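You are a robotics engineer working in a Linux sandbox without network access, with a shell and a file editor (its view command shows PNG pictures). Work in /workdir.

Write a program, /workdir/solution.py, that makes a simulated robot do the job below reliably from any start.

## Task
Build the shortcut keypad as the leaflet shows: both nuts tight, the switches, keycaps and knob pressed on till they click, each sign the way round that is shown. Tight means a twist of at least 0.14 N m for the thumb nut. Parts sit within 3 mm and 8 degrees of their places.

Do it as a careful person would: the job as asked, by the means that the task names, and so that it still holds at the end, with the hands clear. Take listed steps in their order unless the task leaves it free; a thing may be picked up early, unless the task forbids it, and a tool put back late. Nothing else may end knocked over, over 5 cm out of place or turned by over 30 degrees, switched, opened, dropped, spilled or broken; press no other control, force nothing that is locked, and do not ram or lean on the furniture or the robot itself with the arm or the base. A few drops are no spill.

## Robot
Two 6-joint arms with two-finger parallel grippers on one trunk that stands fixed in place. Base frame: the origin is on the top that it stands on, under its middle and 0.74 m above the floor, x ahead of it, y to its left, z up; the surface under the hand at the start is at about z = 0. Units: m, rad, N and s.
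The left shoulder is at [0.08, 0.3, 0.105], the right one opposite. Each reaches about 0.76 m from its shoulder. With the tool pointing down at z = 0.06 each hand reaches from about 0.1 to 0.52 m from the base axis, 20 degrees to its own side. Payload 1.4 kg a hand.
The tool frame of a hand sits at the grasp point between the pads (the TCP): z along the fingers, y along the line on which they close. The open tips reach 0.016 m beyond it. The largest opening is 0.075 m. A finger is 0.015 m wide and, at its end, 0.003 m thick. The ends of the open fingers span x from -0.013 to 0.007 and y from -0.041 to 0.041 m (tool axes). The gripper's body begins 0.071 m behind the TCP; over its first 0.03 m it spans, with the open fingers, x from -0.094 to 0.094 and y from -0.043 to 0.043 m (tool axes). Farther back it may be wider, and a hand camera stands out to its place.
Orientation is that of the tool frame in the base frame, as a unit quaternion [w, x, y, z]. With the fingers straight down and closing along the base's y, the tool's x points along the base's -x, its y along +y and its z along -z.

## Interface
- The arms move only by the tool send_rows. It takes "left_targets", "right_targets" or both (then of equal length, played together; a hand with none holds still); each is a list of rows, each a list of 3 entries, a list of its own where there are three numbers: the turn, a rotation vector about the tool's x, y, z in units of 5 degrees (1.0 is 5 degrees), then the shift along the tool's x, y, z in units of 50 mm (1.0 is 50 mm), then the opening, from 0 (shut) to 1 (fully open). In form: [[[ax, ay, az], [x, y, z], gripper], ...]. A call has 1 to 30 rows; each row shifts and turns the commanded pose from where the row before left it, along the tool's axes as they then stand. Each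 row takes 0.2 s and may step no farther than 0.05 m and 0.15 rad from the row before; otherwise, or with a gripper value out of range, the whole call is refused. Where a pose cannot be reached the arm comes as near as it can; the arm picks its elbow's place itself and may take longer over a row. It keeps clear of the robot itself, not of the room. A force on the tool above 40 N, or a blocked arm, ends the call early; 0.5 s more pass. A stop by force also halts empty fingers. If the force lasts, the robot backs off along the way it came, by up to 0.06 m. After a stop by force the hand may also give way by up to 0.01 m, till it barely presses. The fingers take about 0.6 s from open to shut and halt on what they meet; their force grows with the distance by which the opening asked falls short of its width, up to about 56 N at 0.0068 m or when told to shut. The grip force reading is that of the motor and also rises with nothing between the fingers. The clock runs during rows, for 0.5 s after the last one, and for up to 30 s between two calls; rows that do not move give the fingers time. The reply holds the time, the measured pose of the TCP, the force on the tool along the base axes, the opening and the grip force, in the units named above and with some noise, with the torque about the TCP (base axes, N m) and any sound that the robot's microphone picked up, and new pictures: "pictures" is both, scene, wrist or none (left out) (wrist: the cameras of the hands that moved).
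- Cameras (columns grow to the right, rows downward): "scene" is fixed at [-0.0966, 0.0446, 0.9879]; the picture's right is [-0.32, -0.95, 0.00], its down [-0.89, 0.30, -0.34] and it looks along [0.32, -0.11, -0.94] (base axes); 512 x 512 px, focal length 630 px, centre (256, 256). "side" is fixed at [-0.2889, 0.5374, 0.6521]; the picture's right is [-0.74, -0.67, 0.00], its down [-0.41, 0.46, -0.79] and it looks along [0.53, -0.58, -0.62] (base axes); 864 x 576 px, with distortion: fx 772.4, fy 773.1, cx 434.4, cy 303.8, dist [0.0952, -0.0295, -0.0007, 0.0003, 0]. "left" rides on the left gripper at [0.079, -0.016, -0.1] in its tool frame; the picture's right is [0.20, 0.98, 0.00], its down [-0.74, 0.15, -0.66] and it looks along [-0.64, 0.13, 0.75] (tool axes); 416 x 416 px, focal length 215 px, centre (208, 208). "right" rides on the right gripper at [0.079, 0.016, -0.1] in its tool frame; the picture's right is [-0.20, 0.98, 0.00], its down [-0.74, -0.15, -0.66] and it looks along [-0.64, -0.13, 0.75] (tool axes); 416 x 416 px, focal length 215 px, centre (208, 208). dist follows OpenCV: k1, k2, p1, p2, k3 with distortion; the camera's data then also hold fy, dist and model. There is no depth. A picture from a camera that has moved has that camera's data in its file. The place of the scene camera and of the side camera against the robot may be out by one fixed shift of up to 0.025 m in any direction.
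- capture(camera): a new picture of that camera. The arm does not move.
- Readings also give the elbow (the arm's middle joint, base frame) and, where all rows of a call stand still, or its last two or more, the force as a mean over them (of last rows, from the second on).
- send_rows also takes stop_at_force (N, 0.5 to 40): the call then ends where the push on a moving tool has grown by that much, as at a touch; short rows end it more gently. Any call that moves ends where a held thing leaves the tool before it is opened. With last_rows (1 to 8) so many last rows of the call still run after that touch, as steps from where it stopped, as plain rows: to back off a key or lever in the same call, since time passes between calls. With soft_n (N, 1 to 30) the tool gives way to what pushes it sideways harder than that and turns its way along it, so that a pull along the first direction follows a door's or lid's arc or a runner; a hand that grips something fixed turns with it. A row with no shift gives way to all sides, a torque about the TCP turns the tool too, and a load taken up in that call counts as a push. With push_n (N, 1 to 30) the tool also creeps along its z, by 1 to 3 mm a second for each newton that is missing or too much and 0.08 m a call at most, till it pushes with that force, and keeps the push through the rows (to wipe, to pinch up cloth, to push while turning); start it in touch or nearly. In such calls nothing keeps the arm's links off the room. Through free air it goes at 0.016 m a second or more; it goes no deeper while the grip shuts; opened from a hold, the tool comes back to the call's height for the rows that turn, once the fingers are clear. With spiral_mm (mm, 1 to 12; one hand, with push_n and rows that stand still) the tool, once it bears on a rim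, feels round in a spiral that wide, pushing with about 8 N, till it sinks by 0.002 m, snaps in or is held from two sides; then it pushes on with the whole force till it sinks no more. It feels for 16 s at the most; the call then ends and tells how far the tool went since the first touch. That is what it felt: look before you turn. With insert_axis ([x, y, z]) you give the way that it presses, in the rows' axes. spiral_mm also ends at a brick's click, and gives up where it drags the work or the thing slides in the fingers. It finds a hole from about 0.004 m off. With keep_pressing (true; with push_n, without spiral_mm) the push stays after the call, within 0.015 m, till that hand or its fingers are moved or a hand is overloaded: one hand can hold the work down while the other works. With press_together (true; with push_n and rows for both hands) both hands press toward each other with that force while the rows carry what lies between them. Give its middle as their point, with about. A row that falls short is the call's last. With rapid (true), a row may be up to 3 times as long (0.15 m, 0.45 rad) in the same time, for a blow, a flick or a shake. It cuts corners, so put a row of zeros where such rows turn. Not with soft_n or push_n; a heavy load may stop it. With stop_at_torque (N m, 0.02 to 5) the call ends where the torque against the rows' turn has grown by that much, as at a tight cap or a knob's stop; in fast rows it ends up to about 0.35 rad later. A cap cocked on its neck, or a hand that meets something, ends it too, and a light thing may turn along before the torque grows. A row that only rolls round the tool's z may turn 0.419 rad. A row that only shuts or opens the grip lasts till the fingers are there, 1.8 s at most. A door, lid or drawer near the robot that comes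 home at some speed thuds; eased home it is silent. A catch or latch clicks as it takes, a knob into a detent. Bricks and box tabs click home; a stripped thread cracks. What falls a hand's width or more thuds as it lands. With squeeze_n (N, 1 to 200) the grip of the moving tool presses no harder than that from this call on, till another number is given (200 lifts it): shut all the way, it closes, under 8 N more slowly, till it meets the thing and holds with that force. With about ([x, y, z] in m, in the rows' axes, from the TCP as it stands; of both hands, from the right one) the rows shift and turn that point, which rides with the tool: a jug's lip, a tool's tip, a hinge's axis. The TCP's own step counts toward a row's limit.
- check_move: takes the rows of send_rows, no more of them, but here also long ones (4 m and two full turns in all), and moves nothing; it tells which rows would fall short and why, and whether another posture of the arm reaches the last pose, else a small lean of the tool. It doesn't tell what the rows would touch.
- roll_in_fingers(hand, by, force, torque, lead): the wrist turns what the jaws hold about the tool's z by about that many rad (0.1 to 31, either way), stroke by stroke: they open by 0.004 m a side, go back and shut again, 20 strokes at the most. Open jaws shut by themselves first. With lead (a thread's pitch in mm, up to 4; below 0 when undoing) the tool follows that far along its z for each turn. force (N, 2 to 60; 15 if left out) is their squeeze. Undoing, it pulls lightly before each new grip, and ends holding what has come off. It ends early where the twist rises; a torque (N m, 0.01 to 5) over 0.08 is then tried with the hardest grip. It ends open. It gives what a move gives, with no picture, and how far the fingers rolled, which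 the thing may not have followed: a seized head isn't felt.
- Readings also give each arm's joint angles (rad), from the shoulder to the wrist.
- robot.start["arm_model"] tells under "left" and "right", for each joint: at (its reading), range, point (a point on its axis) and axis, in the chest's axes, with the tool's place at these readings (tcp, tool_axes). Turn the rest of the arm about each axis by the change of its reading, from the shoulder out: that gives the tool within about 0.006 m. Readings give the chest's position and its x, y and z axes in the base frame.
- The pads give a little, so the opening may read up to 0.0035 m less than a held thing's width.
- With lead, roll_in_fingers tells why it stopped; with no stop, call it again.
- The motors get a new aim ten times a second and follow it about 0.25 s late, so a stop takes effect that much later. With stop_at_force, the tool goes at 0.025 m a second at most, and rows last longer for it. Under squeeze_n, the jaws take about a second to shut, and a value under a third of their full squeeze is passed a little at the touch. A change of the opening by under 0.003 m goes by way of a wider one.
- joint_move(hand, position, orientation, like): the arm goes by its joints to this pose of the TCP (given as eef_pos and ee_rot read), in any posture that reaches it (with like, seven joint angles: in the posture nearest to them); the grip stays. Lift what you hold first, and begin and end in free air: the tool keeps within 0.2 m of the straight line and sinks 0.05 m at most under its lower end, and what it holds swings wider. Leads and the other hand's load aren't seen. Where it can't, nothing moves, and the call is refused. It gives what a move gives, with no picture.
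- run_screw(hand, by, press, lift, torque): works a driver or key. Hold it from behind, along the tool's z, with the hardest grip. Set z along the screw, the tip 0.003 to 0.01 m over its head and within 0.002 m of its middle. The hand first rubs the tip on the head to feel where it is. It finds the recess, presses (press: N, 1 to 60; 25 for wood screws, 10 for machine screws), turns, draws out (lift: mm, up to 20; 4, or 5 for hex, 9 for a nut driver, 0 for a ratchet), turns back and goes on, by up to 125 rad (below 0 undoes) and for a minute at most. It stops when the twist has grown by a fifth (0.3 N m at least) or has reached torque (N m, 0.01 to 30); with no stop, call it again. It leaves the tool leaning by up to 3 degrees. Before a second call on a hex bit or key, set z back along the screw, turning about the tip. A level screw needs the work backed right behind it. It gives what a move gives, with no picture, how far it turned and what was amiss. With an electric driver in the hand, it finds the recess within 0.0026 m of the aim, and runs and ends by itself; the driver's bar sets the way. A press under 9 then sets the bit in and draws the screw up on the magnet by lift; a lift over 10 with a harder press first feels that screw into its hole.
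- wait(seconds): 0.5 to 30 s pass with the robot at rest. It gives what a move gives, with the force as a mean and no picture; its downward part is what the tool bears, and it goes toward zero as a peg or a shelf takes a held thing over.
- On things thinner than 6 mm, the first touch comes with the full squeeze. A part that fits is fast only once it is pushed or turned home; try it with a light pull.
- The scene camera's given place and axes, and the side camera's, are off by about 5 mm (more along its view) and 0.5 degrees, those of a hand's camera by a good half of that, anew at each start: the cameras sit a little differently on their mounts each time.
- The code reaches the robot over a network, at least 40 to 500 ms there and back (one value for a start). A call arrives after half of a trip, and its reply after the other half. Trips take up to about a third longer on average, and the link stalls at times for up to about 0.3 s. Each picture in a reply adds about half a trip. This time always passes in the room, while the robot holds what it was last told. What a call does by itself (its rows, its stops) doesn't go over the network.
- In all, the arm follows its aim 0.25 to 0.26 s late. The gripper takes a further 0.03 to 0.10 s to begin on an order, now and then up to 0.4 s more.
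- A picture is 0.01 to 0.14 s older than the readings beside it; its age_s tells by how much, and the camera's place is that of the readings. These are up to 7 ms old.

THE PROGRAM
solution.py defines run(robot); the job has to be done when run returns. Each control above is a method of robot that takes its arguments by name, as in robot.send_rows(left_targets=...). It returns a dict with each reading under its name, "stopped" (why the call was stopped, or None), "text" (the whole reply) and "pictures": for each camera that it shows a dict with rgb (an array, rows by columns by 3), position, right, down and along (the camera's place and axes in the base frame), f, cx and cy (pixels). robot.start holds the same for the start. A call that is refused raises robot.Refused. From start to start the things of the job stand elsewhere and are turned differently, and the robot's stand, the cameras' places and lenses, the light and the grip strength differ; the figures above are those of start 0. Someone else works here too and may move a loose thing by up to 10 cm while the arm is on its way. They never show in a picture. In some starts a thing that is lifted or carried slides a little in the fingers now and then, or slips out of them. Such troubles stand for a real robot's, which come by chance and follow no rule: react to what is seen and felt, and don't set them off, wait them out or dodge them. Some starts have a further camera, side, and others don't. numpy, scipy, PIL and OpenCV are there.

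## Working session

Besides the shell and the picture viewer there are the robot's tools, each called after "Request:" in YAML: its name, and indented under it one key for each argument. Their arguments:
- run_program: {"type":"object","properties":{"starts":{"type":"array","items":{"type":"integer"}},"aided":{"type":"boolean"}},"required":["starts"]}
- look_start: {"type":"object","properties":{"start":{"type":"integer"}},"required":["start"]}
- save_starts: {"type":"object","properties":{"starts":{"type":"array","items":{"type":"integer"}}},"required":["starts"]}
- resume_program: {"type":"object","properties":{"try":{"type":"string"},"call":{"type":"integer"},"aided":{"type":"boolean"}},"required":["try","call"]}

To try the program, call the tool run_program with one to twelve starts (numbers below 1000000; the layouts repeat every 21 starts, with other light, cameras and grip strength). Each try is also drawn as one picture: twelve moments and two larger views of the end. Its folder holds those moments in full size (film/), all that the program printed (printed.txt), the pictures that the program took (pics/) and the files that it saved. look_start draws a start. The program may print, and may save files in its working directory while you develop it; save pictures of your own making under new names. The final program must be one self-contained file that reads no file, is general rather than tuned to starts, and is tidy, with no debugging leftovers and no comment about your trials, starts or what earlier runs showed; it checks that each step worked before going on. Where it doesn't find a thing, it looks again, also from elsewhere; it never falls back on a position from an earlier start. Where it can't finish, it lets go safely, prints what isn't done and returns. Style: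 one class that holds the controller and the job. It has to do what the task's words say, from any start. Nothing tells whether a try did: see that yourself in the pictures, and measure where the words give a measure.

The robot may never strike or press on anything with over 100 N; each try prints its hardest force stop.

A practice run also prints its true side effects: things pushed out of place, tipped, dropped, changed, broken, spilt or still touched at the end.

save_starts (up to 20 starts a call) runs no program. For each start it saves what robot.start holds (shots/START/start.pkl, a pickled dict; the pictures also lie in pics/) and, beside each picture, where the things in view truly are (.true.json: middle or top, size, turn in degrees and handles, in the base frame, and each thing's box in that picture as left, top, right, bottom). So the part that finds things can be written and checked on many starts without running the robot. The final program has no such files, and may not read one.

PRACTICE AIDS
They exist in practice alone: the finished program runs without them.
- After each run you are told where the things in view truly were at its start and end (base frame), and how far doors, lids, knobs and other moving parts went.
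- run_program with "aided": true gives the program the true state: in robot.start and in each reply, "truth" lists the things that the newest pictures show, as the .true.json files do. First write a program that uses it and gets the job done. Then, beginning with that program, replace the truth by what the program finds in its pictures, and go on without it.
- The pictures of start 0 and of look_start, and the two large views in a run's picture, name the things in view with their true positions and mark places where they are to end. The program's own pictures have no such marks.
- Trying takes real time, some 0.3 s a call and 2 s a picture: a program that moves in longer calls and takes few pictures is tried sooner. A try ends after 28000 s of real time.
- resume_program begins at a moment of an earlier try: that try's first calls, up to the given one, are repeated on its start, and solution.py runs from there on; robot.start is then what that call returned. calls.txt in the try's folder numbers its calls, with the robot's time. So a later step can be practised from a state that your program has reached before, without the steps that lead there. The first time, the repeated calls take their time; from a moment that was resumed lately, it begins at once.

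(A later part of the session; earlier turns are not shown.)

```bash
cd /workdir; ls; wc -l src/*.py; cat src/00_head.py src/10_math.py src/20_arm.py
```

```text
__pycache__
a1.py
a10.py
a11.py
a12.py
a13.py
a14.py
a15.py
a16.py
a17.py
a18.py
a19.py
a2.py
a20.py
a21.py
a22.py
a23.py
a24.py
a25.py
a26.py
a27.py
a3.py
a4.py
a5.py
a6.py
a7.py
a8.py
a9.py
ba.py
base.pkl
base.py
board.pkl
cal0.pkl
calib0.py
ctl.py
dev.py
dv.py
e1.py
e2.py
e3.py
e4.py
e5.py
ed.py
fake.py
finger.pkl
g1.py
g2.py
g3.py
g4.py
g5.py
g6.py
g7.py
hard.pkl
hop.py
hs.py
hs2.py
hs3.py
kp.py
last.py
lg.py
lg2.py
lr.py
lv.sh
meds.pkl
mk.sh
mont.py
o.txt
o1.pkl
o1.py
o1.txt
o2.pkl
o2.txt
p1.py
p2.py
p3.py
p4.py
p5.py
pics
plate.pkl
q1.py
q2.py
q3.py
q4.py
q5.py
q6.py
q7.py
q8.py
rp.py
runs
shots
sm.py
small.pkl
solution.py
src
src_053
src_058
src_old6
st
start0
t1.py
t10.py
t11.py
t12.py
t13.py
t14.py
t15.py
t16.py
t17.py
t18.py
t19.py
t2.py
t20.py
t21.py
t22.py
t3.py
t4.py
t5.py
t6.py
t7.py
t8.py
t9.py
truth.py
vf.py
view
views0.pkl
vis0.py
x1.py
x2.py
x3.py
   69 src/00_head.py
   89 src/10_math.py
  162 src/15_shapes.py
  255 src/20_arm.py
  218 src/30_camera.py
  207 src/40_find.py
  176 src/50_plan.py
  441 src/60_handle.py
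   99 src/70_job.py
 1716 total
"""Builds the shortcut keypad with two soft arms and their hand cameras.

Lengths are in m and angles in rad, except in the tables of shapes, which are in mm.
A pose is a 4 x 4 matrix.  The keypad's frame lies on the table midway between its studs,
with x toward the knob and y away from the wooden strip.
"""
import itertools
import re
from collections import Counter

import cv2
import numpy as np
from numpy.linalg import inv, norm
from scipy.ndimage import maximum_filter
from scipy.optimize import linear_sum_assignment
from scipy.signal import fftconvolve
from scipy.spatial import ConvexHull, cKDTree
from scipy.spatial.transform import Rotation

MM = 1e-3
DEG = np.pi / 180
JOINTS = [0, 1, 3, 4, 5, 6]
FULL_GAP = 0.075
FLAT = [0, 0, 1, 0, 0, -1]
DOWN = np.diag([-1.0, 1.0, -1.0, 1.0])

# Friction: how far a joint trails its aim while it moves, and how far it may at rest.
SLIDE = np.array([3.5, 7, 4.5, 5, 5, 5]) * 1e-3
STICK = np.array([8, 18, 10, 13, 13, 13]) * 1e-3
BACKLASH = np.array([2.2, 0, 0, 0, 0, 0]) * 1e-3
STIFFNESS = np.array([80, 80, 80, 10, 10, 10])
LINK_MASSES = np.array([0, 1.3, 1.2, 0.4, 0.4, 0.7])

# Errors of an arm, usual value and spread.  The rows: joint offsets, sag per N m of gravity,
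# twist of the arm's foot, twist of the camera's mount.
USUAL_ERRORS = np.array([[0, 0, 24, 0, 0, 0], [0, 1.2, 0, 24, 35, 0],
                         [0, 0, 0, 0, -14, 0], [0, 0, 0, 0, 0, 0]]) * 1e-3
ERROR_SPREAD = np.array([[25, 20, 20, 55, 40, 35], [0, 1, 1.5, 6, 10, 0],
                         [8, 8, 6, 8, 8, 0], [0.4, 0.4, 0.4, 3, 3, 3]]) * 1e-3

# Joint angles of the views over the table; the same angles give the mirrored pose on the right.
SURVEY = [[-0.9, -0.4, 1.9, 1.4, 1.8, -1.7], [-0.1, -0.3, 1.9, 1.4, 1.9, -1.5],
          [0.9, 0.0, 1.8, 1.3, 2.0, -1.8], [1.1, -0.3, 1.9, 1.4, 1.7, -1.3],
          [0.9, 0.4, 1.2, 1.35, 1.6, 0.0], [0.6, -0.2, 1.9, 1.3, 1.3, 1.4],
          [0.5, -0.3, 2.0, 1.3, 1.1, 1.9], [0.3, -0.3, 2.0, 1.3, 1.3, 1.8],
          [-0.7, -0.3, 1.9, 1.0, 1.3, 1.8], [-0.9, 0.0, 1.8, 1.3, 1.1, 1.7],
          [-1.6, -0.3, 2.0, 1.3, 1.2, 1.5], [-1.3, -0.3, 1.8, 1.4, 1.3, 1.1]]
PARK = np.array([-0.9, -0.1, 1.7, 1.4, 1.57, 0.0])

# Outlines of the left hand's fingers as its camera sees them: x, outward from the pad, z.
FINGERS = np.array([[[13.1, 15.9, -47.7], [9.7, 6.2, -17.2], [5.2, 3.1, 15.2],
                     [5.2, 0.3, 15.2], [-8.3, -0.1, 11.6], [-41.0, 0.8, -36.6]],
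                    [[12.8, 13.4, -48.1], [9.5, 4.6, -16.4], [5.8, 2.9, 14.8],
                     [5.8, 0.1, 14.8], [-7.2, 0.4, 15.3], [-41.9, -0.5, -36.1]]]) * MM
# Cross sections of a finger from its tip up: z, least x, greatest x, thickness.
FINGER_SECTIONS = np.array([[15.2, -8, 5.5, 3], [-17, -29, 9.6, 5.5],
                            [-48, -46, 13, 15], [-68, -50, 16, 29]]) * MM
TIP = 15.2 * MM
PAD = -1.3 * MM
TIPS = np.array([[-1, 0, 0, PAD], [0, 1, 0, 0], [0, 0, -1, TIP], [0, 0, 0, 1]])
LOOKOUT = 52 * MM
LEAN = 9 * DEG
CRUISE = 0.085
OPENING = 15 * MM
HOVER = 35 * MM
GIVE = 0.1 * MM
TIGHT = 0.3
DIAGONALS = np.array([[1, 1], [-1, -1], [1, -1], [-1, 1]]) / np.sqrt(2)
ROLL = 72 * DEG


class Record:
    """A plain bundle of named values."""

    def __init__(self, **values):
        vars(self).update(values)


def turn(vector):
    """Rotation matrices of rotation vectors."""
    vector = np.asarray(vector, float)
    angle = norm(vector, axis=-1)[..., None, None] + 1e-30
    skew = np.cross(np.eye(3), vector[..., None, :]) / angle
    return np.eye(3) + np.sin(angle) * skew + (1 - np.cos(angle)) * skew @ skew


def frame(rotation, position):
    """Poses of rotations and positions."""
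    rotation, position = np.asarray(rotation, float), np.asarray(position, float)
    pose = np.zeros(np.broadcast_shapes(rotation.shape[:-2], position.shape[:-1]) + (4, 4))
    pose[..., :3, :3], pose[..., :3, 3], pose[..., 3, 3] = rotation, position, 1
    return pose


def twist(vector):
    """Poses of six numbers: a shift and a rotation vector."""
    vector = np.asarray(vector, float)
    return frame(turn(vector[..., 3:]), vector[..., :3])


def untwist(pose):
    return np.r_[pose[:3, 3], Rotation.from_matrix(pose[:3, :3]).as_rotvec()]


def level(x=0.0, y=0.0, z=0.0, yaw=0.0):
    """Poses that are only shifted and turned about z."""
    return twist(np.stack(np.broadcast_arrays(x, y, z, 0, 0, yaw), -1))


def heading(pose):
    return np.arctan2(pose[..., 1, 0], pose[..., 0, 0])


def wrap(angle):
    return (angle + np.pi) % (2 * np.pi) - np.pi


def levelled(pose):
    return level(*pose[:3, 3], heading(pose))


def at_height(pose, z):
    return level(0, 0, z - pose[2, 3]) @ pose


def backed(tool, distance):
    """A pose of the tool, drawn back along its fingers."""
    return tool @ level(z=-distance)


def carry(pose, points):
    """The points of a frame, seen from outside it."""
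    return points @ np.swapaxes(pose[..., :3, :3], -1, -2) + pose[..., None, :3, 3]


def unit(vectors):
    return vectors / (norm(vectors, axis=-1, keepdims=True) + 1e-12)


def span(half, step):
    """Even steps from -half to half."""
    return np.linspace(-half, half, 2 * round(half / step) + 1)


def grid(*ranges):
    """All combinations of the ranges' values, one row for each range."""
    return np.reshape(np.meshgrid(*ranges, indexing='ij'), (len(ranges), -1))


def edge_points(corners, counts):
    """Points spread along a line through the corners, each with the line's direction."""
    points = [a + np.outer((np.arange(n) + 1) / (n + 1), b - a)
              for a, b, n in zip(corners, corners[1:], counts)]
    return np.vstack(points), np.repeat(unit(np.diff(corners, axis=0)), counts, axis=0)


def correlate(image, kernel):
    return fftconvolve(image, kernel[::-1, ::-1].conj(), 'same').real


class Stuck(Exception):
    """The job cannot go on."""


class Mishap(Exception):
    """A step went wrong and may be tried again."""


class KeypadBuilder:
    """The controller of both arms, and the job."""

    def __init__(self, robot):
        self.robot = robot
        self.reply = robot.start
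        self.arms = [self.make_arm('left', 1), self.make_arm('right', -1)]
        self.sounds = []
        self.clicks = 0
        self.sprung = False
        self.views = []
        self.things = leaflet()
        self.base, self.board, self.plate = self.things[:3]
        self.nuts = self.things[3:5]
        self.base.slot, self.base.done = np.eye(4), True
        self.fixtures = []
        self.clutter = cKDTree(np.empty((0, 2)))
        self.table = (0.26, 0.0), (0.32, 0.7)
        self.rear = level(0.6)
        self.busy = None

    shove = None  # DEV
    def note(self, *what): pass  # DEV

    # ------------------------------------------------------------------ kinematics

    def make_arm(self, name, side):
        start = self.robot.start
        model, picture = start['arm_model'][name], start['pictures'][name]
        chest = np.array([0, 0, start['chest position'][2]])
        home = np.array(model['at'])[JOINTS]
        tool_axes = Rotation.from_matrix(np.array(model['tool_axes']).T).as_matrix()
        camera_axes = np.c_[picture['right'], picture['down'], picture['along']]
        camera = frame(Rotation.from_matrix(camera_axes).as_matrix(), picture['position'])
        tcp = frame(tool_axes, model['tcp'] + chest)
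        lens = np.array([[picture['f'], 0, picture['cx'] - 0.5],
                         [0, picture['f'], picture['cy'] - 0.5], [0, 0, 1]])
        return Record(name=name, side=side, home=home, limits=np.array(model['range'])[JOINTS],
                      points=np.array(model['point'])[JOINTS] + chest,
                      axes=unit(np.array(model['axis'])[JOINTS]), tcp=tcp, lens=lens,
                      mount=inv(tcp) @ camera, errors=USUAL_ERRORS.copy(), motor=home.copy(),
                      link=home.copy(), aim=home.copy(), opening=1.0, gap=FULL_GAP, load=None, hold=None)

    @staticmethod
    def chain(arm, joints):
        """The tool's pose as the motors tell it, with each joint's axis and a point on it."""
        spins = turn(arm.axes * (joints - arm.home)[..., None])
        steps = frame(spins, arm.points - (spins @ arm.points[..., None])[..., 0])
        poses = np.stack(list(itertools.accumulate(np.moveaxis(steps, -3, 0), np.matmul)), -3)
        axes = (poses[..., :3, :3] @ arm.axes[..., None])[..., 0]
        points = (poses[..., :3, :3] @ arm.points[..., None])[..., 0] + poses[..., :3, 3]
        return poses[..., 5, :, :] @ arm.tcp, axes, points

    def jacobian(self, arm, joints, offset=np.eye(4)):
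        tcp, axes, points = self.chain(arm, joints)
        shifts = np.cross(axes, (tcp @ offset)[..., None, :3, 3] - points)
        return np.swapaxes(np.concatenate([shifts, axes], -1), -1, -2)

    def tool(self, arm, joints=None, errors=None):
        """The tool's true pose: the joints are off, and they sag under the links' weight."""
        joints = arm.link if joints is None else joints
        offset, sag, foot, _ = np.moveaxis(arm.errors if errors is None else errors, -2, 0)
        tcp, axes, points = self.chain(arm, joints)
        middles = points.copy()
        middles[..., 1:3, :] = (points[..., 1:3, :] + points[..., 2:4, :]) / 2
        middles[..., 5, :] = (tcp @ [-0.04, 0, -0.12, 1])[..., :3]
        beyond = np.triu(np.tile(LINK_MASSES, (6, 1)))
        levers = beyond @ middles - beyond.sum(1)[:, None] * points
        torques = (axes * np.cross(levers, [0, 0, -9.81])).sum(-1)
        return twist(foot) @ self.chain(arm, joints + offset + sag * torques)[0]

    def solve(self, arm, goal, margin=0.03):
        """The joints that truly put the tool at the goals, and which goals they reach."""
        wrist = goal @ [-0.044, 0, -0.166, 1]
        bearing = np.arctan2(wrist[..., 1] - arm.points[0, 1], wrist[..., 0] - arm.points[0, 0])
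        roll = wrap(np.arctan2(-goal[..., 0, 1], goal[..., 1, 1]) - bearing)
        joints = np.stack(np.broadcast_arrays(-bearing * arm.side, 0.3, 1.6, 1.2, 1.57, roll * arm.side), -1)
        for _ in range(12):
            pose = self.tool(arm, joints)
            skew = np.cross(pose[..., :3, :3], goal[..., :3, :3], axis=-2).sum(-1) / 2
            error = np.concatenate([(goal - pose)[..., :3, 3], skew], -1)
            if abs(error).max() < 1e-5:
                break
            jacobian = self.jacobian(arm, joints)
            flipped = np.swapaxes(jacobian, -1, -2)
            step = np.linalg.solve(flipped @ jacobian + 1e-6 * np.eye(6), flipped @ error[..., None])[..., 0]
            joints = joints + step / np.maximum(1, abs(step).max(-1, keepdims=True) / 0.5)
        inside = (joints > arm.limits[:, 0] + margin) & (joints < arm.limits[:, 1] - margin)
        return joints, inside.all(-1) & (abs(error).max(-1) < 2e-4)

    # ------------------------------------------------------------------ motion

    def read_joints(self, arm):
        """The joint readings, made finer by the reading of the tool's pose."""
        joints = np.array(self.reply[arm.name + '_joint angles'])[JOINTS]
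        w, x, y, z = self.reply[arm.name + '_ee_rot']
        pose = self.chain(arm, joints)[0]
        error = np.r_[self.reply[arm.name + '_eef_pos'] - pose[:3, 3],
                      (Rotation.from_quat([x, y, z, w]) * Rotation.from_matrix(pose[:3, :3].T)).as_rotvec()]
        weights = 1 / np.repeat([5e-5, 6e-4], 3)
        system = self.jacobian(arm, joints) * weights[:, None]
        return joints + np.linalg.solve(system.T @ system + np.eye(6) / 5e-4 ** 2, system.T @ (error * weights))

    def steps(self, arm, path):
        """The tool's shift and turn from each joint aim to the next."""
        poses = self.chain(arm, np.array(path))[0]
        return np.array([untwist(step) for step in inv(poses[:-1]) @ poses[1:]]).reshape(-1, 2, 3)

    def command(self, control, arm, path, **options):
        """Hands joint aims to a control as rows, and counts the clicks of parts that latch or spring out."""
        rows = [[(spin / (5 * DEG)).tolist(), (shift / 0.05).tolist(), arm.opening]
                for shift, spin in self.steps(arm, [arm.aim, *path])]
        try:
            reply = control(**{arm.name + '_targets': rows}, **options)
        except self.robot.Refused as refusal:
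            raise Mishap('the robot refused a move: %s' % refusal) from None
        heard = re.findall(r'\w+', reply.get('heard') or '')
        self.sounds += heard
        self.clicks += heard.count('snap') - heard.count('pop')
        self.sprung |= 'pop' in heard
        return reply

    def send(self, arm, path, free=True, look=False, **options):
        """Plays joint aims, one a row.  In free air, a joint cannot trail by more than friction holds."""
        stops = [arm.aim, *path]
        counts = (norm(self.steps(arm, stops), axis=2) / [0.046, 0.142]).max(1) / (3 if options.get('rapid') else 1)
        path = [aim for start, goal, count in zip(stops, path, counts)
                for aim in np.linspace(start, goal, int(count) + 2)[1:]]
        if len(path) + look > 30:
            self.send(arm, path[:24], free, **options)
            return self.send(arm, path[24:], free, look, **options)
        self.reply = self.command(self.robot.send_rows, arm, path + path[-1:] * look,
                                  pictures='wrist' if look else 'none', **options)
        motor = self.read_joints(arm)
        moved, lag = motor - arm.motor, path[-1] - motor
        short = any('out of reach' in key for key in self.reply)
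        if self.reply['stopped']:
            lag = 0 * lag
        elif free or short:
            slid = abs(moved) > 0.003 + 2 * BACKLASH
            lag = np.clip(lag, np.where(slid & (moved > 0), 0.3 * SLIDE, -STICK),
                          np.where(slid & (moved < 0), -0.3 * SLIDE, STICK))
        arm.motor, arm.aim = motor, motor + lag
        arm.link = np.clip(arm.link, motor - BACKLASH, motor + BACKLASH)
        arm.gap = self.reply[arm.name + '_finger_gap']
        if arm.load and arm.gap < arm.load.kind.width - 5 * MM:
            raise Mishap('the %s slipped out of the fingers' % arm.load.name)
        if self.reply['stopped'] and 'stop_at_torque' not in options:
            raise Mishap('the %s arm was stopped: %s' % (arm.name, self.reply['stopped']))
        self.note('short?', [value for key, value in self.reply.items() if 'out of reach' in key])
        return self.make_view(arm) if look else None

    def route(self, arm, stops, pace=1.0):
        """Aims on straight lines in joint space, the last beyond the goal by what friction will take."""
        last = stops[-1] - ([arm.link] + list(stops))[-2]
        stops, path = [arm.aim, *stops[:-1], stops[-1] + np.tanh(last / 0.01) * (SLIDE + BACKLASH)], []
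        for start, goal in zip(stops, stops[1:]):
            count = 20 * (norm(self.steps(arm, np.linspace(start, goal, 21)), axis=2) / [0.04, 0.135]).max()
            path += [*np.linspace(start, goal, int(count / pace) + 2)[1:], goal]
        return path[:-1]

    def glide(self, arm, joints, pace=1.0, **options):
        return self.send(arm, self.route(arm, [joints], pace), rapid=pace > 1, **options)

    def move(self, arm, pose, **options):
        return self.glide(arm, self.above(arm, pose)[0], **options)

    def above(self, arm, pose, rise=0.0):
        """The joints for poses raised by so much; where the wrist would end its range, the tool tips outward."""
        pose = level(0, 0, rise) @ pose
        across = unit(np.cross(pose[..., :3, 3] - arm.points[0], [0, 0, 1]))
        joints, reached = self.solve(arm, pose)
        for _ in range(6):
            excess = np.clip(joints[..., 3:4] - arm.limits[3, 1] + 0.05, 0, 0.3)
            if excess.max() < 0.015:
                break
            pose = frame(turn(across * excess) @ pose[..., :3, :3], pose[..., :3, 3])
            joints, reached = self.solve(arm, pose)
        return joints, reached

    def grip(self, arm, gap, **options):
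        arm.opening = float(np.clip(gap / FULL_GAP, 0, 1))
        return self.send(arm, [arm.aim], free=False, **options)

    def landing(self, arm, offset, height, joints=None):
        """The joints that bring a frame on the tool to a height by the shoulder alone."""
        joints = (arm.link if joints is None else joints).copy()
        for _ in range(3):
            joints[1] += (height - (self.tool(arm, joints) @ offset)[2, 3]) / self.jacobian(arm, joints, offset)[2, 1]
        return joints

    def hover(self, arm, offset, goal, rise, **options):
        """Goes to where the shoulder alone has to sink by so much to bring a frame on the tool to the goal."""
        joints = self.above(arm, goal @ inv(offset))[0]
        return self.glide(arm, self.landing(arm, offset, goal[2, 3] + rise, joints), **options)

    def trim(self, arm, offset, goal, tolerance, rise=0.0, band=2 * MM, lever=0.0):
        """Nudges single joints past their friction till a frame on the tool would sink onto the goal, from a
        rise that is right within a band.  A turn about z counts by how far it moves the end of the lever."""
        for _ in range(10):
            joints = self.landing(arm, offset, goal[2, 3])
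            pose, jacobian = self.tool(arm, joints) @ offset, self.jacobian(arm, joints, offset)
            error = np.r_[(goal - pose)[:3, 3], 0, 0, wrap(heading(goal) - heading(pose))]
            askew = abs(error[5]) * lever > 2 * tolerance
            step, used = np.zeros(6), [0, 1, 2] + [5] * bool(askew)
            if askew or norm(error[:2]) > tolerance:
                step[used] = np.linalg.solve(jacobian[np.ix_(used, used)], error[used])
                step[:3] *= abs(step[:3]) * norm(jacobian[:2, :3], axis=0) * [1, 0, 1] > 0.7 * tolerance
            lift = self.landing(arm, offset, goal[2, 3] + rise, arm.link + step)[1] - arm.link[1]
            step[1] = lift * (abs(lift * jacobian[2, 1]) > band)
            way, lag = np.sign(step), arm.aim - arm.motor
            self.note('  trim', error[[0, 1, 5]] / MM, lift * jacobian[2, 1] / MM, step / MM, lag / MM)
            if not step.any() or (way * lag > 2.2 * STICK).any():
                break
            slack = way * (arm.link - arm.motor) + BACKLASH
            nudge = np.maximum(way * lag + np.maximum(0.6 * abs(step), 0.3 * SLIDE), SLIDE + slack + abs(step))
            self.send(arm, [arm.motor + np.where(step, way * nudge, lag * [1, 0.3, 0.3, 0.3, 0.3, 0.3])], free=False)

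    def sink(self, arm, offset, height, force=0.0):
        """Takes a frame on the tool to a height, and so far beyond that it would push with a force.  Only the
        shoulder moves, so that friction keeps the other joints as they are."""
        height -= force * (self.jacobian(arm, arm.link, offset)[2, 1] ** 2 / STIFFNESS[1] + 0.45 * MM)
        start = arm.motor + (arm.aim - arm.motor) * [0.6, 1, 0, 0.3, 0.3, 0.3]
        end, shoulder = start.copy(), self.landing(arm, offset, height)[1]
        end[1] = shoulder + SLIDE[1] * np.sign(shoulder - arm.link[1])
        count = int(abs(height - (self.tool(arm) @ offset)[2, 3]) / (3.5 * MM)) + 2
        self.send(arm, np.linspace(start, end, count), free=False)

    def descend(self, arm, offset, height, past):
        """Sinks till a frame on the tool bears on what it should meet at a height, or is so far past it; gives
        how far past it has got."""
        for force in np.arange(4, 20, 2.5):
            self.sink(arm, offset, height, force)
            push = self.reply[arm.name + '_wrist_force'][2]
            sunk = height - (self.tool(arm) @ offset)[2, 3] - GIVE * push
            if push > 3.3 or sunk > past:
                break
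        self.note('descend', sunk / MM, force, push)
        return sunk

    def press(self, arm, pose, force, pace=0.12, aside=(0, 0), **options):
        """Aims at a pose and so far beyond it that the tool pushes down, and maybe aside, with a force."""
        joints = self.above(arm, pose)[0]
        torques = [*aside, -force] @ self.jacobian(arm, joints)[:3]
        return self.glide(arm, joints + torques * (1 / STIFFNESS + arm.errors[1]), pace, free=False, **options)
```

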